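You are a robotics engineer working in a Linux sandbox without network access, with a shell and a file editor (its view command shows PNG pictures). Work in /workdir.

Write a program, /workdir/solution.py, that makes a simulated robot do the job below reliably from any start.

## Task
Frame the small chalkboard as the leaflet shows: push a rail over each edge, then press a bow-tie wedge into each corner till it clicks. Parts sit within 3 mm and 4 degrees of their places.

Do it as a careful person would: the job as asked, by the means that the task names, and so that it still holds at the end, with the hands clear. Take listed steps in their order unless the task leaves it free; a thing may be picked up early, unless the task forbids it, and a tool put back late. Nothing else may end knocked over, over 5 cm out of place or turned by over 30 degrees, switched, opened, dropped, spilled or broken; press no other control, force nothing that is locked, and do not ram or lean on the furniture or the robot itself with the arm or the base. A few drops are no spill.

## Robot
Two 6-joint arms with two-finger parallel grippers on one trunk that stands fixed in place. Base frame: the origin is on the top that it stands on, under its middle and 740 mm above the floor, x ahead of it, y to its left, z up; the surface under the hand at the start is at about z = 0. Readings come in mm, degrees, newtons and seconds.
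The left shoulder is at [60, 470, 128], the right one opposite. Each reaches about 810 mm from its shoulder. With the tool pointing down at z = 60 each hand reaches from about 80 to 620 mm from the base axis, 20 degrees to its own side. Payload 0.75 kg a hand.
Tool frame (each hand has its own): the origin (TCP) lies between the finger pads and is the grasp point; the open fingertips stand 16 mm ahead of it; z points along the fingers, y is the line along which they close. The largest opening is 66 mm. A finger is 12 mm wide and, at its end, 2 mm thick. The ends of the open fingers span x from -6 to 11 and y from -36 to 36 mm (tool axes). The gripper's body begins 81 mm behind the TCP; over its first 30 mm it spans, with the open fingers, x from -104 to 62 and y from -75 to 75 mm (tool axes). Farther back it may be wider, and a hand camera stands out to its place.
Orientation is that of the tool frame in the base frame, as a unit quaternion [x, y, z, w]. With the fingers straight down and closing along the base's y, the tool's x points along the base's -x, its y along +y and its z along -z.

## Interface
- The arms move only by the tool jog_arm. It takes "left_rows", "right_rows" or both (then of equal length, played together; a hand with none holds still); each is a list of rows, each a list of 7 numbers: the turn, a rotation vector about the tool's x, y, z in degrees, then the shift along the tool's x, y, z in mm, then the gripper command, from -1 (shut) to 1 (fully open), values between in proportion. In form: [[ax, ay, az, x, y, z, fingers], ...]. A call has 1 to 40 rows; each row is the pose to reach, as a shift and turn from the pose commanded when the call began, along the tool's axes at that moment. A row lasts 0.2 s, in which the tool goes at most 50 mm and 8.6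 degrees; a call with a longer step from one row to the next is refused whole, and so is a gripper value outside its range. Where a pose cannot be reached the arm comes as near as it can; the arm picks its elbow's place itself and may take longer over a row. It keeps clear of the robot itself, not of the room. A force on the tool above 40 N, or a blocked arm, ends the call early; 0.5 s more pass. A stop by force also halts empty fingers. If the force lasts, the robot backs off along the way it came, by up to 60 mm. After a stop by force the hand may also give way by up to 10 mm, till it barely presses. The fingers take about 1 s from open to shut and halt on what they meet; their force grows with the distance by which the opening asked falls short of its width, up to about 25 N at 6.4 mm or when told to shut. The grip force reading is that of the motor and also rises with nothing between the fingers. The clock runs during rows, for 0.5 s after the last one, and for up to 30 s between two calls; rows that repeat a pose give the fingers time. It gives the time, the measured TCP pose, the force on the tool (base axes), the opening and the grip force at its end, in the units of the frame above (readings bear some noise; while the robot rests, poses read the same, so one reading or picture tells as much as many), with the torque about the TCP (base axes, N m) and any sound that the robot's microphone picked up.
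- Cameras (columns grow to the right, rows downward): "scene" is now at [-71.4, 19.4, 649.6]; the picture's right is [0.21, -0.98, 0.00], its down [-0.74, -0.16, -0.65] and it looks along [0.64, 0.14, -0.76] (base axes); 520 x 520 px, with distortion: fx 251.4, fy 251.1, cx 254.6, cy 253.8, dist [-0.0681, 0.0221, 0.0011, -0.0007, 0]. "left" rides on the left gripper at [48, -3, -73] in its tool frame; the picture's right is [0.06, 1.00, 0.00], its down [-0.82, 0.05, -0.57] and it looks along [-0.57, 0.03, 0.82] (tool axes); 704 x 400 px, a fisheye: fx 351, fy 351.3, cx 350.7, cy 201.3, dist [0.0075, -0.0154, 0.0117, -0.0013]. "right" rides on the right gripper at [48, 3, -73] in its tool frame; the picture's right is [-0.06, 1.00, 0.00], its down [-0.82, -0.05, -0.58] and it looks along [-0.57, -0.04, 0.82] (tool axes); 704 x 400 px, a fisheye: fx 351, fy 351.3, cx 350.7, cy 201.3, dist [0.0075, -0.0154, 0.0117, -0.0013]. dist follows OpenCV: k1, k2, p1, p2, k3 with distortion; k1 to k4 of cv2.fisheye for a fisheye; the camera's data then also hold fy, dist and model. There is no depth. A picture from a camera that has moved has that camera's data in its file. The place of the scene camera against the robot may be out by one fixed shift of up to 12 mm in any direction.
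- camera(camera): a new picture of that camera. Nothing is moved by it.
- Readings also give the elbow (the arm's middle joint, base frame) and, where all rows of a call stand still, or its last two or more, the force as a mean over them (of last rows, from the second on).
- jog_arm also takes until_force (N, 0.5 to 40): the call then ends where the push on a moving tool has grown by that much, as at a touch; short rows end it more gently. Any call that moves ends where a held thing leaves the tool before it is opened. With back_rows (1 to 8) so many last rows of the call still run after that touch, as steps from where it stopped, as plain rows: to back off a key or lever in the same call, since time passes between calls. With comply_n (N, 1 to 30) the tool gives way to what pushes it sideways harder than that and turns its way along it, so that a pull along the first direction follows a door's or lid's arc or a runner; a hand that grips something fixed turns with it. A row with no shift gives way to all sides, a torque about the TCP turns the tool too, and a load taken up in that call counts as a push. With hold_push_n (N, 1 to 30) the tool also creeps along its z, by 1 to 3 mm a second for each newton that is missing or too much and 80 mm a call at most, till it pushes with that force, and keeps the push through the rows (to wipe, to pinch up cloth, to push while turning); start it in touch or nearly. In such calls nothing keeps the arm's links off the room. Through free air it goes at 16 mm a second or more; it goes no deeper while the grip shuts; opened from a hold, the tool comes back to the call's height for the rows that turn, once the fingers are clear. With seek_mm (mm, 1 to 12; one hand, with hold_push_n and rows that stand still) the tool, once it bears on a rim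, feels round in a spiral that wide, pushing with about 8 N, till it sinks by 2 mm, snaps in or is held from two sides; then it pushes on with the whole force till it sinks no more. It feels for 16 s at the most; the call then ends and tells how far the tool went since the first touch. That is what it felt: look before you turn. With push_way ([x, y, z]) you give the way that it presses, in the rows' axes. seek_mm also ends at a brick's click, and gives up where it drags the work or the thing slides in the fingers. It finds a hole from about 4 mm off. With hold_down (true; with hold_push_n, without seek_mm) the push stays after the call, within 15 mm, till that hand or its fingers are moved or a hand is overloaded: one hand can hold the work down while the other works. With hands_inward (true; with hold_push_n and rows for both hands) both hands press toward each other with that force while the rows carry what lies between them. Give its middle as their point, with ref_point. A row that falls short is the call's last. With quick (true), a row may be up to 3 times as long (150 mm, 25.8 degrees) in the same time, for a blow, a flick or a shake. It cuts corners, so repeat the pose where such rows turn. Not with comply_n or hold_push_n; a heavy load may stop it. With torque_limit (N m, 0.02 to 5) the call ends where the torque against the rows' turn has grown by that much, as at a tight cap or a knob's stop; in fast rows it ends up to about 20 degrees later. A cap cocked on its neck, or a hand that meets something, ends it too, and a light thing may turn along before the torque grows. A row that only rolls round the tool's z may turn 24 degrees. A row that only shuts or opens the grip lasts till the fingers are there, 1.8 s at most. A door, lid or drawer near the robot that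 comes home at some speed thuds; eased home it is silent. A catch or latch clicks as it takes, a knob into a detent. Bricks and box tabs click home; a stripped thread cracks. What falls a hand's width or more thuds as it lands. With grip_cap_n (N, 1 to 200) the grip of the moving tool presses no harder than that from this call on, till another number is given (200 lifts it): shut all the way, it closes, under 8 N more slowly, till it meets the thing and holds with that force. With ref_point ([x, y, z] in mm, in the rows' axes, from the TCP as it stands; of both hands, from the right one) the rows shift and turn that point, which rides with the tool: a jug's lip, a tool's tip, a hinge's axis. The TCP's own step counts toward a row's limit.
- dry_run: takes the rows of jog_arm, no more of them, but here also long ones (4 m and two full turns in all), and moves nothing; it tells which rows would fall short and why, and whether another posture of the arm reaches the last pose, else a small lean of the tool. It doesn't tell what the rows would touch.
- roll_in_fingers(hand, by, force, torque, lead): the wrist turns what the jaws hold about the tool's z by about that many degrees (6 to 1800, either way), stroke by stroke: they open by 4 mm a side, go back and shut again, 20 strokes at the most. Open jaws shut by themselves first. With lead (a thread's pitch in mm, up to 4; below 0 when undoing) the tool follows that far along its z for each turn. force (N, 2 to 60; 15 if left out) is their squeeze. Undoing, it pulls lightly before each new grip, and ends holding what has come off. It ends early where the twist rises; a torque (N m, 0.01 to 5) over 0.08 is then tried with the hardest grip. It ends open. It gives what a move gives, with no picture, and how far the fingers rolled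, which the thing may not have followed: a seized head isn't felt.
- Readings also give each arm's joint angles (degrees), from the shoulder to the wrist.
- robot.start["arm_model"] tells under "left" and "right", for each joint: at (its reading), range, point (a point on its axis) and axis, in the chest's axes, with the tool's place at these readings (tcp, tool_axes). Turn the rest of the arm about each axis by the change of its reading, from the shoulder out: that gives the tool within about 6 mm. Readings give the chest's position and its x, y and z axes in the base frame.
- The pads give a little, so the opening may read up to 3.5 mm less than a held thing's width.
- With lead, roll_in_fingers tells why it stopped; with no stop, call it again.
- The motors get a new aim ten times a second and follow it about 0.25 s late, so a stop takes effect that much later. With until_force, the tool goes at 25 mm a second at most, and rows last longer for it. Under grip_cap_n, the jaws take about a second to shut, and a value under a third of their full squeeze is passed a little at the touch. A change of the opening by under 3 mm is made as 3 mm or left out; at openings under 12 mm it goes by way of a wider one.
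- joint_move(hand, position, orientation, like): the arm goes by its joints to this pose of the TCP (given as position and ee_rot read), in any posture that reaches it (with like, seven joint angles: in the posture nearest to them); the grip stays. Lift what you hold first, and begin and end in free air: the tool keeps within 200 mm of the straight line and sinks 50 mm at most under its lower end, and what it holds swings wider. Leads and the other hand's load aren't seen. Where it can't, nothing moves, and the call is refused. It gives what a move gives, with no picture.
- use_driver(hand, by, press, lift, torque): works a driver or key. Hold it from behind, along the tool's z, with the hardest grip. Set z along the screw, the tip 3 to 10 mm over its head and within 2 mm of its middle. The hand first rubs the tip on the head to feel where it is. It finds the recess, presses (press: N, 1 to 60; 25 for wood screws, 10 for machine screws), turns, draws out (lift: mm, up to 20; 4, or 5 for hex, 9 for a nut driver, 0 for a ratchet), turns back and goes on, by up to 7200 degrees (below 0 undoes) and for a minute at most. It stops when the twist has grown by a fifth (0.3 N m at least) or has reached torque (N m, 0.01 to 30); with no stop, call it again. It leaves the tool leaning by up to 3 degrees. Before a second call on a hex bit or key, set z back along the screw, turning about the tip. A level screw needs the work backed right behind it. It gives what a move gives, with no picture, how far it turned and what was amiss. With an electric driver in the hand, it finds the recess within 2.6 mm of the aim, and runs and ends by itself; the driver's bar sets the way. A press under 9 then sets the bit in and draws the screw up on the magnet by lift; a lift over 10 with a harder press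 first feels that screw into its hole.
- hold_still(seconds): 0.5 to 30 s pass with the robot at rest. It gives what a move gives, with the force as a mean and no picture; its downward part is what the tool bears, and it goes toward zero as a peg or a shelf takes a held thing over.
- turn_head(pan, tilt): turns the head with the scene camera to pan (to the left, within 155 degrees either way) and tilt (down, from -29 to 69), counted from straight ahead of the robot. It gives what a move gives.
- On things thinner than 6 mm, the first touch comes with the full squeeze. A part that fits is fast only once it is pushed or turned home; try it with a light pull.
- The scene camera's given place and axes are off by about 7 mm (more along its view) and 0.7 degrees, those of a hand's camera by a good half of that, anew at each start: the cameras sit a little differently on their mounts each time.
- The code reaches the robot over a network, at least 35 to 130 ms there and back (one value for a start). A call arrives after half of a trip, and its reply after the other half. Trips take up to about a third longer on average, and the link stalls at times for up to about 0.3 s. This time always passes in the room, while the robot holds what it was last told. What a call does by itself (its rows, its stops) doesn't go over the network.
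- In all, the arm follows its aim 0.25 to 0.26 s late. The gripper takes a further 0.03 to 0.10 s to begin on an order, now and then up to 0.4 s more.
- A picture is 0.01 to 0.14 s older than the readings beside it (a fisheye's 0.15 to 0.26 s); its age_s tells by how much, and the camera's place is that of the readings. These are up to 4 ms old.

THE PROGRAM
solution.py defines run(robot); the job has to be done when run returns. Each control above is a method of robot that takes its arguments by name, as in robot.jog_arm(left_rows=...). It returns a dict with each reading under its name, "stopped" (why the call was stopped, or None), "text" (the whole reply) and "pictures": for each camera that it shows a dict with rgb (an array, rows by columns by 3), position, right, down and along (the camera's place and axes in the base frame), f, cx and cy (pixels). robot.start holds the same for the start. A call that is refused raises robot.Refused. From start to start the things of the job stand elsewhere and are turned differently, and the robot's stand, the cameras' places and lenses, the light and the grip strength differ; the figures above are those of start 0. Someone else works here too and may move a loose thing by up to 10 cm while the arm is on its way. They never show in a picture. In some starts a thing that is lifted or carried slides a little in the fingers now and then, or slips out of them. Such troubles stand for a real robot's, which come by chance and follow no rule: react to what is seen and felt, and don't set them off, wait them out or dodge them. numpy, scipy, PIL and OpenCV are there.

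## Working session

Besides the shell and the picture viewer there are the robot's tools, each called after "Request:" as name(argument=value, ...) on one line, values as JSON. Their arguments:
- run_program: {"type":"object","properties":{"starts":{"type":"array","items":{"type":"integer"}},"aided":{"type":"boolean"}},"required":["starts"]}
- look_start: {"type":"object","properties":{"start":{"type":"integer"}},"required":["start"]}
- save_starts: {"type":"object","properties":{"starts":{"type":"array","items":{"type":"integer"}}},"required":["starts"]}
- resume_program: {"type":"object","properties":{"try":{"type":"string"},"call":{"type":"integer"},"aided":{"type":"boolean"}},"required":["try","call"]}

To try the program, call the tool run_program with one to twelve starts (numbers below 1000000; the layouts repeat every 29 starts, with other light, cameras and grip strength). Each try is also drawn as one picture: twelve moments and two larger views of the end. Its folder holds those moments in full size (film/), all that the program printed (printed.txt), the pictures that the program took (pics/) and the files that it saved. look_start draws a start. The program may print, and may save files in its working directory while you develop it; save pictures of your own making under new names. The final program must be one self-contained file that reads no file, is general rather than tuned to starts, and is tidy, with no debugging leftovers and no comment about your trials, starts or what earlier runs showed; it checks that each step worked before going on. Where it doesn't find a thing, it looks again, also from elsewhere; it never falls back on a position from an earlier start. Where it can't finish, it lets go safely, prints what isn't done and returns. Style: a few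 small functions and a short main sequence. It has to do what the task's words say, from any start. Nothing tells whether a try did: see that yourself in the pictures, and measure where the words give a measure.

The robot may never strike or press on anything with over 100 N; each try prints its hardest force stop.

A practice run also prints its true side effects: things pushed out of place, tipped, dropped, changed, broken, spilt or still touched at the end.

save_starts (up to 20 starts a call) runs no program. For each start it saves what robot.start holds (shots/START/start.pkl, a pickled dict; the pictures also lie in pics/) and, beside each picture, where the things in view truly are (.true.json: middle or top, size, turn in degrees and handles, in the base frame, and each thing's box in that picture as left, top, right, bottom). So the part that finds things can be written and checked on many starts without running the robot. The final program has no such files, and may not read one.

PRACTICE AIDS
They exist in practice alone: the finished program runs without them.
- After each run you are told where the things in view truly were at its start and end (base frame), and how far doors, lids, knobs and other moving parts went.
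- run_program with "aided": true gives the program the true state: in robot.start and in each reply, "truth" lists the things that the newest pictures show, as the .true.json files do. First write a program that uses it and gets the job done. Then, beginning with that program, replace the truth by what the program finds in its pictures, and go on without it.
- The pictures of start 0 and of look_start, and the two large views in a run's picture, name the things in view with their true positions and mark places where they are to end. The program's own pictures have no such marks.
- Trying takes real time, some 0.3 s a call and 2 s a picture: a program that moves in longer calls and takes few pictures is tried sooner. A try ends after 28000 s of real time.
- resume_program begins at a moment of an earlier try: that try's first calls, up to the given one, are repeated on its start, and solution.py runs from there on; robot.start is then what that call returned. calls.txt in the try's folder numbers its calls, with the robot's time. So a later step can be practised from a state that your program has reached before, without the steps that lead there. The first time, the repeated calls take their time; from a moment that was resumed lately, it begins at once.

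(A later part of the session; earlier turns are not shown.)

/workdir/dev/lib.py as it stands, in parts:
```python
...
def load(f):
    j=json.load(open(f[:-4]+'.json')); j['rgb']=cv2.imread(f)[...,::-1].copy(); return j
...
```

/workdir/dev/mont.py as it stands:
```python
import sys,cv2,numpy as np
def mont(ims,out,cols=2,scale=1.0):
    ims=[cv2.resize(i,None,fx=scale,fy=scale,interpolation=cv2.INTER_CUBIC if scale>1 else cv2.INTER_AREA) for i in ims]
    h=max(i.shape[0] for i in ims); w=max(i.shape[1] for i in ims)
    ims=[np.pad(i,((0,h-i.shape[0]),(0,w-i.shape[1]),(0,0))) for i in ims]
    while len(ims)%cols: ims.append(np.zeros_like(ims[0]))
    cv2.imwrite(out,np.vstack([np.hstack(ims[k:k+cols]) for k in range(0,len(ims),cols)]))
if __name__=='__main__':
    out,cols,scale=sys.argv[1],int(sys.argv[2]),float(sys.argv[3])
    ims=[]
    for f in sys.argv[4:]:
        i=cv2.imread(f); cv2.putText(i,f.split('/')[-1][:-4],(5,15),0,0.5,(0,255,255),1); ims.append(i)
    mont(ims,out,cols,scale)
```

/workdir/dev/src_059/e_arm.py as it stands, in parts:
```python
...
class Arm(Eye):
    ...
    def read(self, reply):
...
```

```bash
cd /workdir && awk '$1>=735 && $1<=848' runs/064_start36/trace.txt | cut -c1-330 | grep -v "\. move" | head -60; cat dev/v.py | head -50
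```

```text
740      load [0.98 0.8 ] [-0.66  0.06  1.78  0.01 -0.31 -0.01] w 26.8
740    insert left 90 [453.84 217.16 134.34]
740      carry left [453.84 217.16 134.34] 22
742        load [1. 1.] [-0.06 -0.05  0.12 -0.   -0.36 -0.02] w 26.8
742         gaps [0.68 0.52 0.16] [-1.42  1.24 -0.22] [ 0.19 -0.36 -0.58] [1.34 2.41 0.63] share 1.00
743      sink left [ 4.69 -0.05 22.46] [453.85 217.26  20.6 ]
745        . lined up 2 [-0.1 0.3 31.9]
755        . bow [0.1 0.2 31.9] F1 [-0.1 0.6 28.0] F-1 [0.1 0.3 27.1] F1 [-0.1 0.2 26.5] F1 [0.2 0.5 24.2] F-0 [0.1 0.4 24.0] F1 [-0.3 0.5 19.9] F1 [-0.1 0.3 19.7] F3 [0.0 0.3 18.4] F3 [-0.0 0.2 16.6] F1 n 10
756       -> 4.33 0.0s
756      release left 13
758    press  90
761      look left W[453.05 218.01 134.79]
762        measure True [0.79 0.54] W[454.37 217.99 135.45] jit 0.12 0.02
762       -> True 0.2s
765      . lined up 1 [0.3 0.3 37.1]
789        # stopped in row 3 (left hand): the force on the tool passed its limit at 40 N (the readings are from after the stop); the commanded pose is now the measured one []
789      . bow [0.6 -0.4 25.0] F17 [0.7 -0.5 25.0] F19 [0.8 -0.6 25.0] F21 [0.9 -0.6 24.9] F26 [1.1 -0.8 24.8] F26 [1.3 -1.0 24.8] F26 [1.6 -1.1 24.8] F27 [1.9 -0.9 24.7] F33 [2.2 -1.0 24.8] F33 [2.4 -1.2 24.7] F36 [2.7 -1.3 24.6] F35 [3.2 -1.5 24.9] F4 n 24
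791    press  90
794      look left W[454.37 217.99 135.45]
795        measure True [0.84 0.73] W[456.46 216.99 134.4 ] jit 0.25 0.08
795       -> True 0.2s
798      . lined up 1 [-0.6 0.3 39.3]
824        # stopped in row 3 (left hand): the force on the tool passed its limit at 40 N (the readings are from after the stop); the commanded pose is now the measured one []
824      . bow [1.7 -1.5 24.8] F19 [1.7 -1.6 24.8] F19 [1.9 -1.7 24.7] F24 [2.2 -1.8 24.8] F24 [2.3 -1.8 24.7] F28 [2.4 -1.7 24.7] F32 [2.6 -1.9 24.8] F29 [2.8 -1.9 24.8] F32 [2.9 -2.0 24.8] F34 [3.3 -2.0 24.8] F35 [3.5 -2.0 24.8] F35 [3.8 -2.2 24.9] F5 n 26
826    !! fit_wedge Trouble('a wedge did not click')
826  let_go right
827  let_go left
829  recover 
829    locate left W[456.46 216.99 134.4 ]
833      measure True [0.98 0.  ] B[362.26 128.52  -0.6 ] jit 0.12 0.04
836      measure True [0.88 0.  ] B[362.27 128.52  -0.6 ] jit 0.05 0.04
840      measure True [0.91 0.  ] B[362.28 128.55  -0.59] jit 0.23 0.09
840     -> ([[-0.69, -0.68, -0.24], [0.72, -0.62, -0.31], [0.06, -0.39, 0.92]], array([461.36, 217.93,  13.65])) 1.6s
840    lay_flat left W[456.52 216.98 134.4 ] y-46l-4s-23 [461.36 217.93  13.65]
844      grasp left [460.64 215.34  35.96] y-135l16s-4 28
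848        !! grasp Trouble('the fingers met something beside a part')
848      !! lay_flat Trouble('the fingers met something beside a part')
848    !! recover Trouble('the fingers met something beside a part')
848  let_go right
"""v.py run calls... [sc=1] [base=map] [crop=x0,y0,x1,y1] [cols=2] [before]"""
from lib import *
import mont
opt=dict(a.split('=') for a in sys.argv if '=' in a); calls=[int(a) for a in sys.argv[2:] if a.isdigit()]
ims=[]; sc=float(opt.get('sc',1))
for l in getlog(sys.argv[1]):
    if l['call'] in calls:
        W,A,P=restore(l,'before' not in sys.argv)
        for base in opt.get('base','').split(','):
            im=overlay(P,[] if 'raw' in sys.argv else seen(A,W.parts,W.jit),sc,base=base or None)
            if 'crop' in opt:
                x0,y0,x1,y1=[int(int(v)*sc) for v in opt['crop'].split(',')]; im=im[y0:y1,x0:x1].copy()
            cv2.putText(im,f"{l['call']} {l['tag']}",(5,15),0,.5,(0,255,255),1); ims.append(im)
mont.mont(ims,'/workdir/dev/m1.png',int(opt.get('cols',2)))
```

```bash
cd /workdir/dev && python v.py 64/36 742 762 795 833 836 840 sc=1.2 cols=2 crop=130,40,580,400
```

```text
(no output)
```

View /workdir/dev/m1.png

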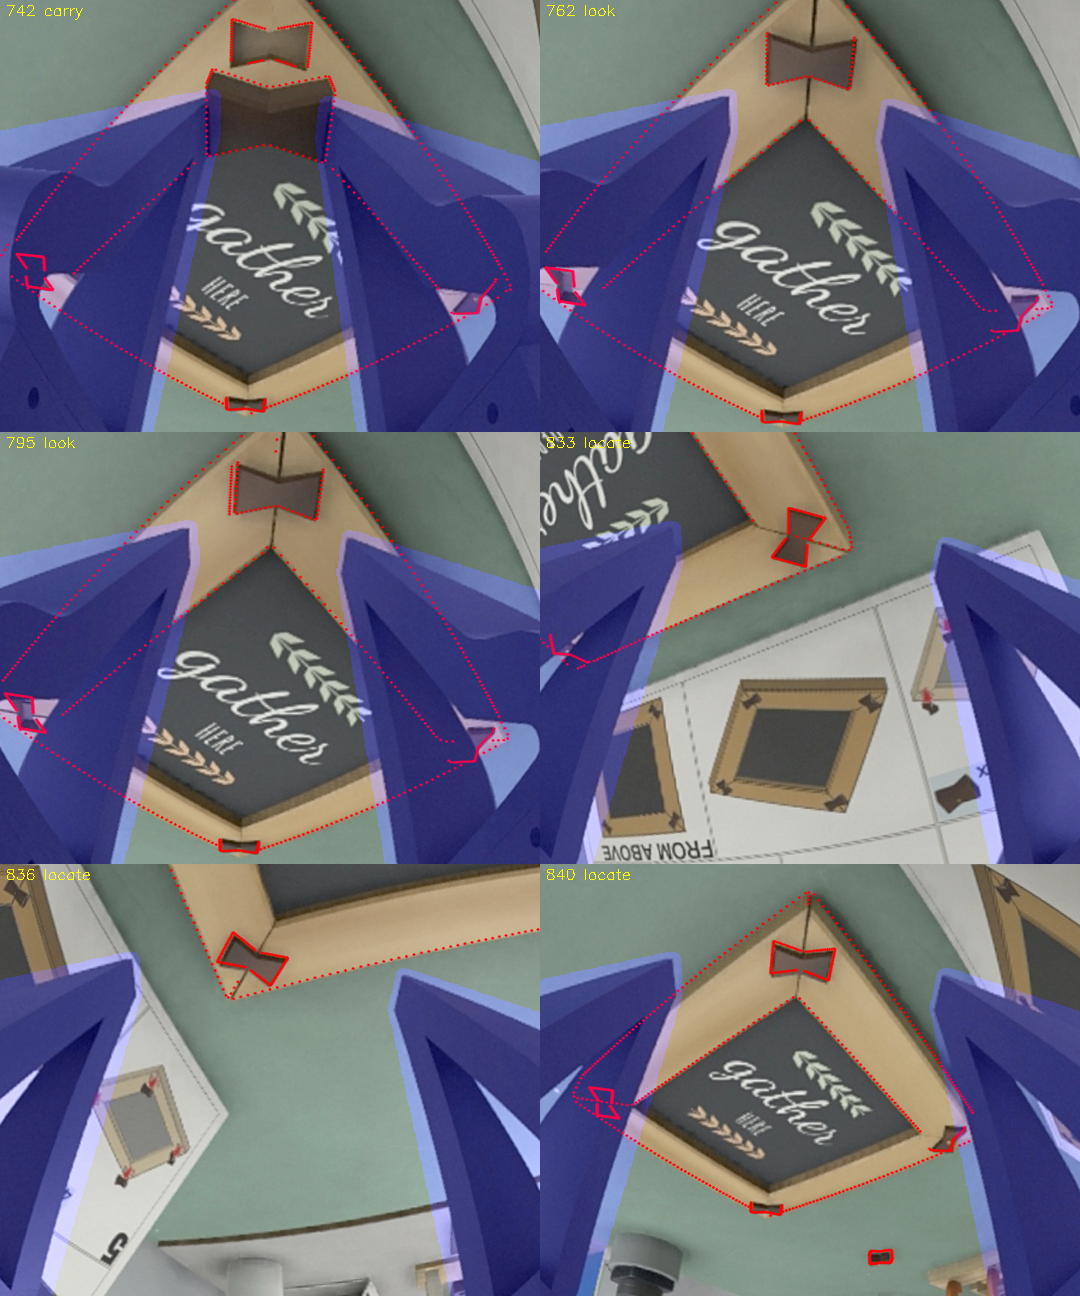

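```bash
cd /workdir/dev && python v.py 64/36 762 795 840 862 raw sc=4 cols=2 crop=280,30,430,150 && cp m1.png m2.png && awk '$1>=750 && $1<=790' ../runs/064_start36/trace.txt | grep "bow" | cut -c1-400; python - <<'E'
import pickle,numpy as np
S=pickle.load(open('/workdir/runs/064_start36/snd.pkl','rb'))
for s in S:
    if 764<=s['call']<=790: print(s['call'],s['by'],np.round(s['F'],1),np.round(s['q'],2))
E
```

```text
755        . bow [0.1 0.2 31.9] F1 [-0.1 0.6 28.0] F-1 [0.1 0.3 27.1] F1 [-0.1 0.2 26.5] F1 [0.2 0.5 24.2] F-0 [0.1 0.4 24.0] F1 [-0.3 0.5 19.9] F1 [-0.1 0.3 19.7] F3 [0.0 0.3 18.4] F3 [-0.0 0.2 16.6] F1 n 10
789      . bow [0.6 -0.4 25.0] F17 [0.7 -0.5 25.0] F19 [0.8 -0.6 25.0] F21 [0.9 -0.6 24.9] F26 [1.1 -0.8 24.8] F26 [1.3 -1.0 24.8] F26 [1.6 -1.1 24.8] F27 [1.9 -0.9 24.7] F33 [2.2 -1.0 24.8] F33 [2.4 -1.2 24.7] F36 [2.7 -1.3 24.6] F35 [3.2 -1.5 24.9] F4 n 24
764 move [-1.4  0.6 -0.6] [  32.53   27.63   84.19    1.47   70.   -103.33]
765 line_up [-0.6  1.  -1.8] [  32.51   27.66   84.11    1.46   69.48 -103.46]
766 poise [1.5 0.1 2.5] [  32.51   27.65   84.13    1.46   69.47 -103.45]
767 bow [-0.9  1.   1.4] [  32.48   27.78   84.04    1.66   69.57 -103.56]
768 bow [-4.3  2.5  0. ] [  32.49   28.37   84.02    1.6    69.66 -103.54]
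769 bow [-0.5  0.   2.2] [  32.48   28.38   84.06    1.6    69.61 -103.55]
770 bow [-3.5  1.8 -0.2] [  32.48   29.     83.85    1.65   69.93 -103.56]
771 bow [-1.   0.8  1.5] [  32.48   29.02   83.87    1.65   69.89 -103.56]
772 bow [-4.2  3.7  2.5] [  32.51   29.28   83.82    1.51   69.86 -103.49]
773 bow [-2.3  1.9  6.6] [  32.52   29.29   83.81    1.51   69.87 -103.47]
774 bow [-5.2  3.6  8.7] [  32.5    29.27   83.87    1.58   69.74 -103.53]
775 bow [-6.8  4.1 11.7] [  32.51   29.38   83.68    1.51   69.91 -103.48]
776 bow [-4.1  2.2 13.2] [  32.52   29.39   83.66    1.51   69.92 -103.47]
777 bow [-3.7  2.1 17.3] [  32.5    29.37   83.73    1.58   69.79 -103.52]
778 bow [-8.2  4.4 17. ] [  32.53   29.55   83.38    1.54   70.2  -103.22]
779 bow [-6.5  5.4 19.1] [  32.53   29.57   83.34    1.54   70.22 -103.21]
780 bow [-9.4  5.6 20.6] [  32.52   29.71   83.1     1.57   70.47 -103.23]
781 bow [-3.   1.5 25.7] [  32.51   29.74   83.08    1.57   70.47 -103.24]
782 bow [-5.8  4.  25.9] [  32.56   29.74   83.1     1.47   70.39 -103.15]
783 bow [-8.2  4.4 25.6] [  32.57   29.79   83.01    1.47   70.42 -103.15]
784 bow [-10.7   7.   27. ] [  32.56   29.84   82.91    1.47   70.46 -103.15]
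785 bow [-6.7  4.  32.8] [  32.52   29.88   82.88    1.47   70.47 -103.19]
786 bow [-7.4  4.7 32.9] [  32.47   29.97   82.7     1.56   70.62 -103.27]
787 bow [-8.9  4.  35.7] [  32.52   29.98   82.69    1.47   70.54 -103.19]
788 bow [-12.    5.8  35.3] [  32.55   30.     82.67    1.37   70.48 -103.13]
789 bow [-0.6  0.3  4.5] [  32.51   30.03   82.59    1.44   70.45 -103.3 ]
790 ease [ 5.3 -3.5 -0.5] [  32.5    30.02   82.61    1.44   70.44 -103.31]
```

View /workdir/dev/m2.png

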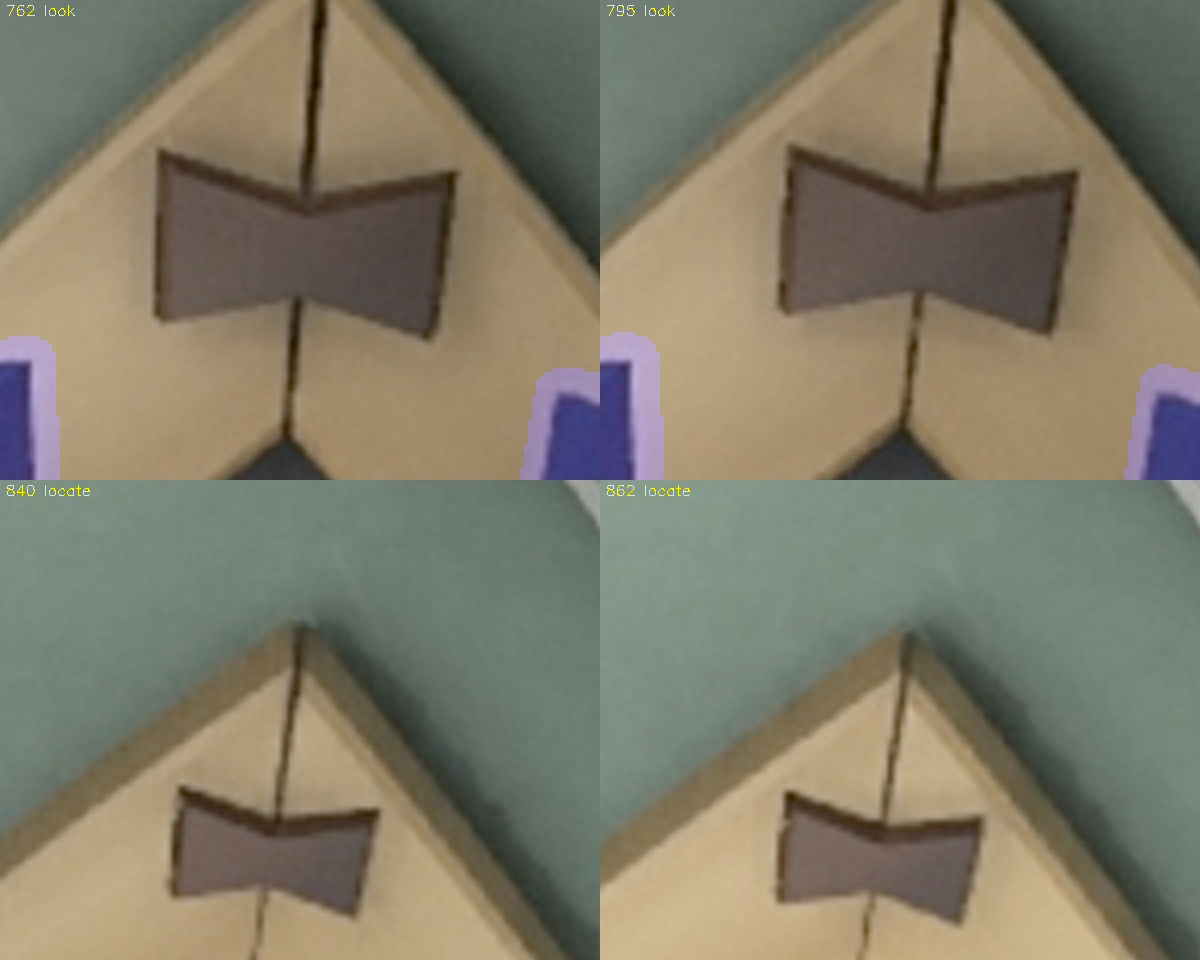

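```bash
cd /workdir && cat > dev/t70.py <<'E'
"""presses without a click"""
import sys,glob,re
n=0
for d in sorted(sum((glob.glob(f'/workdir/runs/{int(r):03d}_start*') for r in sys.argv[1:]),[])):
    try: T=open(d+'/trace.txt').read().split('\n')
    except: continue
    gaps=None;depth=None
    for i,l in enumerate(T):
        w=l.split()
        if len(w)<3: continue
        if w[1]=='gaps': gaps=re.findall(r'\[([^\]]*)\]',l)
        if w[1]=='sink':
            j=next((m for m in range(i,len(T)) if T[m].split()[1:2] in(['->'],['!!'])),None); depth=T[j].split()[2]
        if w[1]=='press':
            c=int(w[2]); j=next((m for m in range(i,len(T)) if '. bow' in T[m] or '!!' in T[m]),None)
            if j is None: continue
            snap=any('snap' in T[m] for m in range(i,j+1)); n+=1
            if not snap:
                st=re.findall(r'(s?)\[([^\]]*)\] F(-?\d+)',T[j])
                print(d[14:].ljust(12),w[0].rjust(4),'c',c,'depth',depth,'gap',gaps and gaps[(270,0,90,180).index(c)],'|',T[j][-60:] if not st else (st[0][1:],st[-2][1:]))
print(n,'presses')
E
python dev/t70.py $(seq 40 64) | cut -c1-190; awk '$1>=955 && $1<=1060' runs/064_start36/trace.txt | grep "gaps" | cut -c1-200
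```

```text
964         gaps [0.06 0.24 0.43] [-0.35  0.41  0.48] [ 0.21  0.33 -0.88] [-1.56  3.49 -0.03] share 1.00
986         gaps [0.22 0.06 0.43] [-0.21  0.57  0.49] [-0.2   0.17 -0.9 ] [-1.39  3.13 -0.01] share 0.98
1014         gaps [-0.5   0.57  0.03] [-0.38  1.21  0.7 ] [ 0.17  0.24 -0.51] [-2.06  3.11 -0.22] share 0.98Traceback (most recent call last):
  File "/workdir/dev/t70.py", line 15, in <module>
    c=int(w[2]); j=next((m for m in range(i,len(T)) if '. bow' in T[m] or '!!' in T[m]),None)
ValueError: invalid literal for int() with base 10: 'W[456.69'
```

```bash
cd /workdir && sed -i "s/if w\[1\]=='press':/if w[1]=='press' and w[2].isdigit():/" dev/t70.py && python dev/t70.py $(seq 40 64) | cut -c1-190
```

```text
055_start27   586 c 90 depth 2.32 gap -0.49 -0.84  0.11 | (('2.1 -1.7 31.6', '20'), ('3.1 -2.3 31.6', '35'))
055_start27   621 c 90 depth 2.32 gap -0.49 -0.84  0.11 | (('1.4 -1.4 31.5', '25'), ('2.2 -2.0 31.6', '36'))
055_start27   737 c 90 depth 2.04 gap -0.91 -0.1  -1.46 | (('1.4 -1.7 31.6', '19'), ('2.8 -2.5 31.6', '37'))
055_start27   774 c 90 depth 2.04 gap -0.91 -0.1  -1.46 | (('2.4 -1.5 31.5', '18'), ('3.3 -2.1 31.7', '33'))
055_start27   887 c 90 depth 2.10 gap -1.06  0.37 -1.51 | (('1.6 -2.0 31.6', '20'), ('2.9 -2.9 31.4', '32'))
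055_start27   923 c 90 depth 2.10 gap -1.06  0.37 -1.51 | (('0.1 -0.8 31.6', '18'), ('1.2 -1.5 31.3', '35'))
055_start27  1043 c 90 depth 1.18 gap -1.22  0.49 -1.33 | 1047        !! look Trouble('a part is not where it was')
058_start56   798 c 90 depth 1.61 gap -0.76 -0.62  1.58 | 802        !! look Trouble('a part is not where it was')
058_start56   902 c 90 depth 2.62 gap -1.15  0.21 -0.6  | (('-0.7 -1.1 30.9', '5'), ('1.4 -2.3 30.4', '19'))
058_start56   927 c 90 depth 2.62 gap -1.15  0.21 -0.6  | (('0.5 0.4 31.1', '3'), ('1.8 -0.5 30.6', '19'))
058_start56  1037 c 90 depth 2.23 gap -1.15  0.33 -1.26 | (('-1.2 0.3 30.8', '2'), ('0.7 -0.9 30.7', '17'))
058_start56  1061 c 90 depth 2.23 gap -1.15  0.33 -1.26 | (('-0.0 -0.1 30.6', '12'), ('1.2 -0.8 30.5', '20'))
060_start29   401 c 0 depth 3.53 gap -0.76 -0.91  0.26 | (('0.3 0.3 33.2', '2'), ('2.8 -2.2 33.2', '16'))
060_start45   840 c 90 depth 1.07 gap -1.21 -0.44 -0.85 | (('0.0 -0.6 32.7', '5'), ('1.9 -1.3 32.4', '19'))
060_start45   865 c 90 depth 1.07 gap -1.21 -0.44 -0.85 | 869        !! look Trouble('a part is not where it was')
060_start45   872 c 90 depth 1.07 gap -1.21 -0.44 -0.85 | (('-0.7 0.0 36.8', '1'), ('0.4 -0.6 32.5', '18'))
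060_start45   893 c 90 depth 1.07 gap -1.21 -0.44 -0.85 | (('-0.4 -0.8 32.7', '3'), ('0.8 -1.7 32.2', '16'))
060_start45  1051 c 90 depth 1.63 gap -1.76  0.21 -1.79 | (('-0.3 0.1 36.8', '0'), ('1.7 -1.2 32.4', '18'))
060_start45  1072 c 90 depth 1.63 gap -1.76  0.21 -1.79 | (('0.1 -0.3 32.8', '8'), ('1.8 -1.7 32.4', '20'))
060_start85   876 c 180 depth 1.34 gap -0.66 -0.37 -0.32 | 880        !! look Trouble('a part is not where it was')
064_start36   758 c 90 depth 4.33 gap  0.19 -0.36 -0.58 | (('0.6 -0.4 25.0', '17'), ('2.7 -1.3 24.6', '35'))
064_start36   791 c 90 depth 4.33 gap  0.19 -0.36 -0.58 | (('1.7 -1.5 24.8', '19'), ('3.5 -2.0 24.8', '35'))
064_start46  1094 c 180 depth 4.38 gap -0.43  0.49 -0.04 | 1098        !! look Trouble('a part is not where it was')
064_start46  1360 c 180 depth 2.69 gap  0.36 -0.28 -0.54 | 1364        !! look Trouble('a part is not where it was')
213 presses
```

```bash
cd /workdir && awk '$1>=860 && $1<=892' runs/064_start36/trace.txt | cut -c1-220; python - <<'E'
import pickle,numpy as np
S=pickle.load(open('/workdir/runs/064_start36/snd.pkl','rb'))
for s in S:
    if 864<=s['call']<=876 or 752<=s['call']<=759: print(s['call'],s['by'],s['tag'],np.round(s['F'],1))
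E
grep -n -i "heard\|snap" runs/064_start36/calls.txt | head; sed -n 750,765p runs/064_start36/calls.txt | cut -c1-200
```

```text
862      measure True [0.9 0. ] B[362.29 128.57  -0.59] jit 0.16 0.07
862     -> ([[-0.68, -0.64, -0.35], [0.73, -0.59, -0.34], [0.01, -0.49, 0.87]], array([462.39, 218.03,  14.66])) 1.6s
862    lay_flat left W[456.52 216.96 134.41] y-47l-1s-29 [462.39 218.03  14.66]
866      grasp left [460.33 215.84  36.68] y-137l16s-1 28
867        . move True z 56.7 miss [-0.51 -0.14 -0.66] [ 0.03 -0.08 -0.  ] F [-2.8  1.4 -2.2]
868        . move True z 36.7 miss [ 0.14 -0.36  3.26] [-0.34 -0.32  0.15] F [ 1.4 -0.5  9.8]
869        . move True z 36.7 miss [ 0.23 -0.46  3.34] [-0.41 -0.24 -0.21] F [-5.4  1.   4. ]
870        . move True z 36.7 miss [ 1.04 -0.58  3.56] [-0.24 -0.3  -0.01] F [-6.8  2.8  2. ]
874      set_down left [200.1  -42.78  23.91] y-150l30s-0
875        . move True z 50.9 miss [-1.19  1.28 -1.55] [ 0.27 -0.29 -0.07] F [-3.3  4.9 -1.4]
876        . move True z 22.9 miss [ 1.02 -0.11  5.58] [-0.14 -0.02  0.34] F [0.2 4.6 9.3]
876        release left
879    locate right W[197.12 -43.39 120.06]
883      measure True [0.92 0.  ] B[362.27 128.58  -0.59] jit 0.11 0.10
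886      measure True [0.97 0.  ] B[362.27 128.57  -0.59] jit 0.09 0.04
890      measure True [1.03 0.  ] B[362.27 128.56  -0.59] jit 0.03 0.04
890     -> ([[0.52, -0.85, 0.07], [-0.85, -0.49, 0.2], [-0.14, -0.17, -0.98]], array([193.5 , -48.55,  13.23])) 1.6s
890    lay_flat right W[197.11 -43.4  120.06] y121l8s-10 [193.5  -48.55  13.23]
752 bow sink [-2.2  1.1  0.7]
753 bow sink [-0.2 -0.9  3.1]
754 bow sink [-4.5  1.9  3. ]
755 bow sink [-2.9  0.6  0.6]
756 poise sink [-1.6 -0.2  3. ]
757 open_to release [ 0.1 -0.7  8.3]
758 move release [-0.4  0.4 -0.7]
865 move lay_flat [-5.2  2.1 -1.5]
866 open_to lay_flat [ 0.3  0.5 -1. ]
867 move grasp [-2.8  1.4 -2.2]
868 move grasp [ 1.4 -0.5  9.8]
869 move grasp [-5.4  1.   4. ]
870 move grasp [-6.8  2.8  2. ]
871 ease grasp [-1.7  0.9 -1.3]
872 open_to grasp [ 6.4 -2.   3.1]
873 move lay_flat [ 3.4 -1.5  0.7]
874 move lay_flat [-0.3  0.9  0. ]
875 move set_down [-3.3  4.9 -1.4]
876 move set_down [0.2 4.6 9.3]
750 1464.8 s jog_arm
751 1466.0 s jog_arm
752 1467.2 s jog_arm
753 1468.5 s jog_arm
754 1469.7 s jog_arm
755 1470.9 s jog_arm
756 1471.7 s jog_arm
757 1473.3 s jog_arm
758 1476.0 s jog_arm
759 1476.1 s dry_run
760 1478.3 s jog_arm
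761 1479.9 s jog_arm
762 1480.1 s camera
763 1482.1 s jog_arm
764 1484.1 s jog_arm
765 1486.7 s jog_arm
```

```bash
cd /workdir && awk '($1>=1085 && $1<=1125)||($1>=1355 && $1<=1400)' runs/064_start46/trace.txt | grep -v "\. move" | cut -c1-200 | head -70; cd dev;  python v.py 64/46 1098 1364 sc=2 cols=2 crop=230,0,480,200
```

```text
1091        . bow [0.1 -0.2 28.7] F1 [0.1 -0.0 27.3] F0 [0.1 -0.1 26.1] F2 [0.1 -0.1 25.8] F2 [0.1 0.2 24.5] F1 [0.1 0.1 23.4] F3 [0.1 -0.1 20.2] F0 [0.1 -0.1 20.1] F1 [0.3 -0.1 19.5] F4 [0.4 -0.1 19.
1092       -> 4.38 0.1s
1092      release left 13
1094    press  180
1097      look left W[ 270.55  218.17 -135.48]
1098        measure False [0.81 0.44] W[ 270.55  218.17 -135.48] jit 0.04 0.01
1098        !! look Trouble('a part is not where it was')
1098      !! press Trouble('a part is not where it was')
1098    !! fit_wedge Trouble('a part is not where it was')
1098  let_go right
1099  let_go left
1101  recover 
1101    locate left W[ 270.55  218.17 -135.48]
1105      measure True [0.88 0.  ] B[360.54 127.15  -0.55] jit 0.04 0.02
1108      measure True [0.81 0.  ] B[360.55 127.14  -0.55] jit 0.08 0.03
1112      measure True [0.76 0.  ] B[360.54 127.13  -0.55] jit 0.11 0.04
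1112     -> ([[0.75, -0.41, 0.52], [0.66, 0.54, -0.53], [-0.06, 0.74, 0.67]], array([267.26, 219.75,  17.77])) 1.4s
1112    lay_flat left W[ 270.53  218.19 -135.48] y-139l3s48 [267.26 219.75  17.77]
1116      grasp left [274.17 213.61  37.85] y-49l0s-3 28
1124      set_down left [198.   -40.87  23.7 ] y-90l33s-0
1357        . bow [-0.0 0.1 28.8] F2 [0.1 0.0 27.2] F1 [0.1 0.1 25.8] F0 [-0.0 0.1 25.4] F3 [-0.2 0.4 23.9] F2 [-0.1 0.2 22.1] F0 [-0.2 0.1 20.9] F0 [-0.2 -0.0 20.6] F3 [-0.1 -0.1 20.4] F4 [0.2 -0.2 1
1358       -> 2.69 0.1s
1358      release left 13
1360    press  180
1363      look left W[ 267.67  221.47 -135.84]
1364        measure False [0.84 0.39] W[ 267.67  221.47 -135.84] jit 0.10 0.05
1364        !! look Trouble('a part is not where it was')
1364      !! press Trouble('a part is not where it was')
1364    !! fit_wedge Trouble('a part is not where it was')
1364  let_go right
1364  let_go left
1366  recover 
1366    locate left W[ 267.67  221.47 -135.84]
1370      measure True [0.86 0.  ] B[357.53 129.58  -1.01] jit 0.04 0.02
1373      measure True [0.83 0.  ] B[357.52 129.58  -1.01] jit 0.03 0.02
1377      measure True [0.71 0.  ] B[357.5  129.59  -1.01] jit 0.09 0.02
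1377     -> ([[0.73, -0.63, 0.29], [0.66, 0.52, -0.53], [0.18, 0.58, 0.79]], array([265.69, 222.36,  17.43])) 1.6s
1377    lay_flat left W[ 267.68  221.48 -135.84] y-138l-11s35 [265.69 222.36  17.43]
1381      grasp left [262.9  219.65  38.13] y132l0s-11 28
1383          # stopped in row 6 (left hand): the force on the tool changed by as much as was asked; the commanded pose now lies on the row's line, as far along as the tool got []
1383        !! grasp Trouble('the fingers met something beside a part')
1383      !! lay_flat Trouble('the fingers met something beside a part')
1383    !! recover Trouble('the fingers met something beside a part')
1383  let_go right
1383  let_go left
1386  recover 
1386    locate left W[ 267.68  221.48 -135.84]
1390      measure True [0.85 0.  ] B[357.51 129.59  -1.01] jit 0.04 0.02
1393      measure True [0.78 0.  ] B[357.52 129.57  -1.01] jit 0.09 0.02
1397      measure True [0.7 0. ] B[357.51 129.58  -1.01] jit 0.09 0.03
1397     -> ([[0.74, -0.46, 0.49], [0.67, 0.56, -0.49], [-0.05, 0.69, 0.72]], array([264.09, 221.37,  18.2 ])) 1.6s
1397    lay_flat left W[ 267.68  221.48 -135.84] y-138l3s44 [264.09 221.37  18.2 ]
```

View /workdir/dev/m1.png

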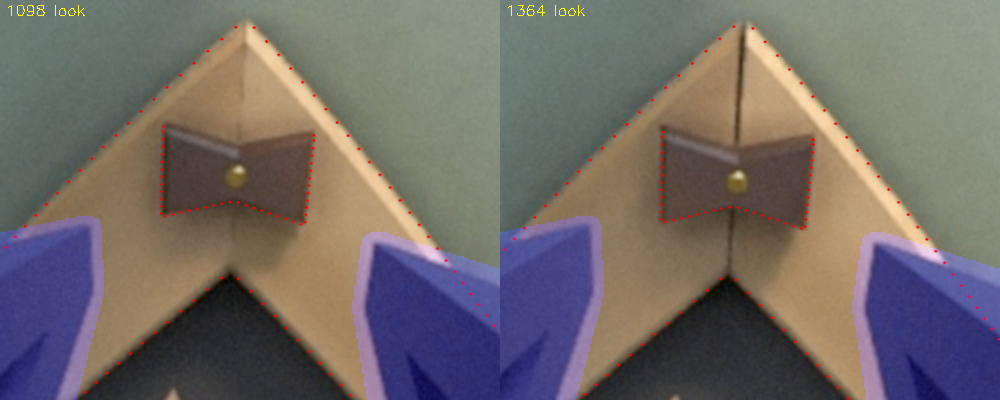

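```bash
cd /workdir && awk '($1>=395 && $1<=560)' runs/064_start46/trace.txt | grep -E "look|measure|!!|->|fetch|grasp|set_down" | cut -c1-170 | head -70; echo; awk '($1>=690 && $1<=741)' runs/064_start36/trace.txt | grep -E "look|measure|!!|->|fetch|grasp|set_down" | cut -c1-230
```

```text
395     -> B[359.26 127.03  -0.78] R[266.19 128.83 -90.36] R[358.08  34.85  -1.05] R[451.22 125.6   89.19] R[360.51 219.16 179.24] W[267.46  38.42 -45.84] W[534. -85. 132
395    fetch  W[516. -73. 144.] ([448.03  35.42  44.07] [448.03  35.42 224.07]) 16 (left)
395       -> None 0.0s
395       -> <16> 0.0s
398       -> (right [ 6.26  6.26 21.16]y45l-20s0 [198 -44   0]) 0.0s
401      look right W[516. -73. 144.]
402        measure False [0.36 0.  ] W[516. -73. 144.] jit 0.04 0.03
402        measure False [0.35 0.04] W[519.  -71.5 114. ] jit 0.04 0.03
402        measure False [0.3 0. ] W[523.07 -80.64 114.  ] jit 0.04 0.03
402        measure False [0.29 0.  ] W[514.93 -62.36 114.  ] jit 0.04 0.03
402        !! look Trouble('a part is not where it was')
402      !! fetch Trouble('a part is not where it was')
402    !! fit_wedge Trouble('a part is not where it was')
421     -> B[359.26 127.22  -0.8 ] R[266.19 128.84 -90.35] R[358.07  35.29  -1.35] R[451.21 125.61  89.15] R[360.5  219.16 179.25] W[267.46  38.43 -45.84] W[534. -85. 132
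421    fetch  W[516. -73. 144.] ([447.98  35.41  43.9 ] [447.98  35.41 223.9 ]) 16 (left)
421       -> None 0.0s
421       -> <16> 0.0s
424       -> (right [ 6.26  6.26 21.16]y45l-20s0 [198 -44   0]) 0.0s
427      look right W[516. -73. 144.]
428        measure False [0.39 0.  ] W[516. -73. 144.] jit 0.03 0.03
428        measure False [0.34 0.  ] W[519.  -71.5 114. ] jit 0.03 0.03
428        measure False [0.36 0.  ] W[523.07 -80.64 114.  ] jit 0.04 0.03
428        measure False [0.27 0.  ] W[514.93 -62.36 114.  ] jit 0.04 0.03
428        !! look Trouble('a part is not where it was')
428      !! fetch Trouble('a part is not where it was')
428    !! fit_wedge Trouble('a part is not where it was')
435      measure True [1. 0.] B[359.26 127.24  -0.8 ] jit 0.05 0.03
438      measure True [0.8 0. ] B[359.32 127.25  -0.8 ] jit 0.02 0.01
441      measure True [0.93 0.  ] B[359.3  127.26  -0.8 ] jit 0.03 0.03
441     -> None 1.6s
446      measure False [0. 0.] B[359.3  127.26  -0.8 ] jit 0.00 0.00
446     -> None 0.2s
462     -> B[359.47 127.24  -0.74] R[266.25 128.91 -90.36] R[358.32  34.43  -0.74] R[451.79 125.59  88.97] R[360.61 219.24 179.26] W[267.51  38.51 -45.84] W[534. -85. 132
462    fetch  W[519. -70. 132.] ([448.26  35.46  44.12] [448.26  35.46 224.12]) 16 (left)
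462       -> None 0.0s
462       -> <13> 0.0s
465       -> (right [-6.26  6.26 21.16]y135l-20s0 [198 -44   0]) 0.0s
467      look right W[519. -70. 132.]
468        measure False [0.12 0.  ] W[519. -70. 132.] jit 0.04 0.02
468        measure False [0.12 0.  ] W[519.  -71.5 126. ] jit 0.05 0.02
468        measure False [0.19 0.  ] W[524.88 -79.59 126.  ] jit 0.06 0.03
468        measure False [0.14 0.  ] W[513.12 -63.41 126.  ] jit 0.05 0.02
468        !! look Trouble('a part is not where it was')
468      !! fetch Trouble('a part is not where it was')
468    !! fit_wedge Trouble('a part is not where it was')
486     -> B[359.44 127.26  -0.86] R[266.24 128.92 -90.36] R[358.02  34.99  -1.09] R[451.45 125.7   89.01] R[360.59 219.22 179.27] W[267.51  38.52 -45.84] W[534. -85. 132
486    fetch  W[519. -70. 132.] ([447.97  35.52  43.96] [447.97  35.52 223.96]) 16 (left)
486       -> None 0.0s
486       -> <13> 0.0s
489       -> (right [-6.26  6.26 21.16]y135l-20s0 [198 -44   0]) 0.0s
491      look right W[519. -70. 132.]
492        measure False [0.24 0.  ] W[519. -70. 132.] jit 0.04 0.02
492        measure False [0.24 0.  ] W[519.  -71.5 126. ] jit 0.04 0.02
492        measure False [0.3 0. ] W[524.88 -79.59 126.  ] jit 0.04 0.02
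492        measure False [0.2 0. ] W[513.12 -63.41 126.  ] jit 0.04 0.02
492        !! look Trouble('a part is not where it was')
492      !! fetch Trouble('a part is not where it was')
492    !! fit_wedge Trouble('a part is not where it was')
498      measure True [1. 0.] B[359.4  127.27  -0.86] jit 0.04 0.02
501      measure True [0.95 0.  ] B[359.41 127.25  -0.86] jit 0.08 0.04
504      measure True [0.72 0.  ] B[359.43 127.27  -0.86] jit 0.06 0.07
504     -> None 1.6s
509      measure False [0. 0.] B[359.43 127.27  -0.86] jit 0.00 0.00
509     -> None 0.2s
525     -> B[358.75 126.96  -0.96] R[266.19 128.94 -90.37] R[358.15  35.02  -1.19] R[451.32 125.53  89.15] R[359.67 218.74 178.94] W[267.44  38.54 -45.85] W[534. -85. 132
525    fetch  W[519. -70. 132.] ([448.08  35.36  43.98] [448.08  35.36 223.98]) 16 (left)
525       -> None 0.0s
525       -> <13> 0.0s
528       -> (right [ 6.26  6.26 21.16]y45l-20s0 [198 -44   0]) 0.0s
531      look right W[519. -70. 132.]

690        measure True [1.04 0.99] R[364.17 221.28 179.  ] jit 0.20 0.03 [-0.19  0.38 -0.29] [-1.   -0.54 -0.09] [-1.03 -0.78  0.3 ] [-0.4  -0.01 -0.31]
694        measure True [1.03 0.98] R[364.23 220.89 179.12] jit 0.08 0.02 [ 0.05  0.42 -0.34] [-0.99 -0.6  -0.1 ] [-1.12 -0.8   0.28] [-0.46  0.38 -0.19]
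698        measure True [1.01 0.98] R[363.76 219.9  179.24] jit 0.13 0.07 [ 0.5   0.47 -0.34] [-0.98 -0.64 -0.12] [-1.17 -0.77  0.19] [-0.01  1.37 -0.08]
701        look left R[363.76 219.9  179.24]
702          measure True [0.99 0.99] R[363.97 219.86 179.32] jit 0.11 0.04 [ 0.88 -0.11  0.02] [-0.99 -0.68 -0.09] [-1.05 -0.89  0.25] [-0.22  1.4   0.01]
702         -> True 0.2s
709     -> B[362.45 128.34  -0.68] R[270.44 129.52 -90.63] R[360.57  36.46  -0.73] R[455.14 127.35  89.47] R[363.75 220.22 179.2 ] W[270.74  40.84 -45.45] W[450.93  38.4   44.07] W[ 258. -190.  144.] W[ 84.  11. 168.] 0.6s
709    fetch  W[ 84.  11. 168.] ([453.84 217.16 134.34] [453.84 217.16 314.34]) 16 (left)
709       -> None 0.0s
709       -> <48> 0.0s
711       -> (right [-10.91   0.    20.  ]y180l-30s0 [198 -44  30]) 0.0s
713      look right W[ 84.  11. 168.]
714        measure True [0.91 0.81] W[ 84.27  12.73 169.4 ] jit 0.04 0.00
714       -> True 0.2s
714      grasp right [94.99 10.72 20.  ] y-11l-30s0 23 13
722      set_down right [187.9  -49.75  19.96] y-150l-29s0
726      look right W[197.74 -43.35  30.06]
727        measure True [0.8  0.56] W[195.98 -44.02  29.98] jit 0.07 0.02
727       -> True 0.2s
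730       -> (left [ 0.   4.  22.4]y90l0s0 [453.84 217.16 134.34]) 0.0s
732      look left W[195.98 -44.02  29.98]
733        measure True [0.98 0.94] W[195.17 -45.17  30.27] jit 0.28 0.05
733       -> True 0.2s
733      grasp left [193.15 -41.71  22.4 ] y120l0s0 28 3
```

```bash
cd /workdir/dev && python v.py 64/46 402 428 468 492 532 446 sc=1 cols=2 && cp m1.png m2.png; python v.py 64/36 714 727 733 raw sc=3 cols=3 crop=280,30,430,180;  awk '($1>=525 && $1<=620)' ../runs/064_start46/trace.txt | grep -E "look|measure|!!|->|fetch|grasp|set_down" | cut -c1-260 | head -30; grep -n "wedge" ../runs/064_start46/*.txt | grep -v trace | head -12 | cut -c1-300
```

```text
525     -> B[358.75 126.96  -0.96] R[266.19 128.94 -90.37] R[358.15  35.02  -1.19] R[451.32 125.53  89.15] R[359.67 218.74 178.94] W[267.44  38.54 -45.85] W[534. -85. 132.] W[ 348. -277.   60.] W[519. -70. 132.] 1.4s
525    fetch  W[519. -70. 132.] ([448.08  35.36  43.98] [448.08  35.36 223.98]) 16 (left)
525       -> None 0.0s
525       -> <13> 0.0s
528       -> (right [ 6.26  6.26 21.16]y45l-20s0 [198 -44   0]) 0.0s
531      look right W[519. -70. 132.]
532        measure False [0. 0.] W[519. -70. 132.] jit 0.01 0.00
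532        measure False [0.07 0.07] W[519.  -71.5 126. ] jit 0.01 0.00
532        measure False [0.13 0.  ] W[524.88 -79.59 126.  ] jit 0.01 0.01
532        measure False [0. 0.] W[513.12 -63.41 126.  ] jit 0.01 0.00
532        !! look Trouble('a part is not where it was')
532      !! fetch Trouble('a part is not where it was')
532    !! fit_wedge Trouble('a part is not where it was')
542     -> B[358.87 127.2   -0.99] R[266.18 128.95 -90.37] R[358.34  35.19  -1.19] R[451.58 125.7   89.07] R[359.69 218.73 178.95] W[267.43  38.55 -45.85] W[534. -85. 132.] W[ 348. -277.   60.] W[321. 449.  12.] 0.5s
542    fetch  W[321. 449.  12.] ([448.24  35.53  43.94] [448.24  35.53 223.94]) 16 (left)
544       -> (left [ 0.    1.35 23.69]y90l10s0 [448.24  35.53 223.94]) 0.0s
546      look left W[321. 449.  12.]
547        measure True [0.89 0.83] W[320.33 448.71  10.43] jit 0.03 0.00
547       -> True 0.2s
547      grasp left [320.08 450.04  23.69] y100l10s0 28 3
575       -> 4.21 0.1s
580      look left W[ 447.96   35.88 -135.98]
581        measure True [0.86 0.67] W[ 448.22   35.61 -136.08] jit 0.07 0.02
581       -> True 0.2s
605     -> B[360.07 126.61  -0.61] R[268.45 128.51 -90.24] R[358.31  34.44  -0.7 ] R[452.27 125.08  89.4 ] R[360.84 218.8  179.39] W[267.5   38.56 -45.87] W[ 448.3    35.56 -136.1 ] W[534. -85. 132.] W[ 348. -277.   60.] 0.6s
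605    fetch  W[534. -85. 132.] ([451.02 215.47 134.39] [451.02 215.47 314.39]) 16 (left)
605       -> None 0.0s
605       -> <12> 0.0s
607       -> (right [ 0.    1.34 24.4 ]y-90l20s0 [198 -44   0]) 0.0s
609      look right W[534. -85. 132.]
```

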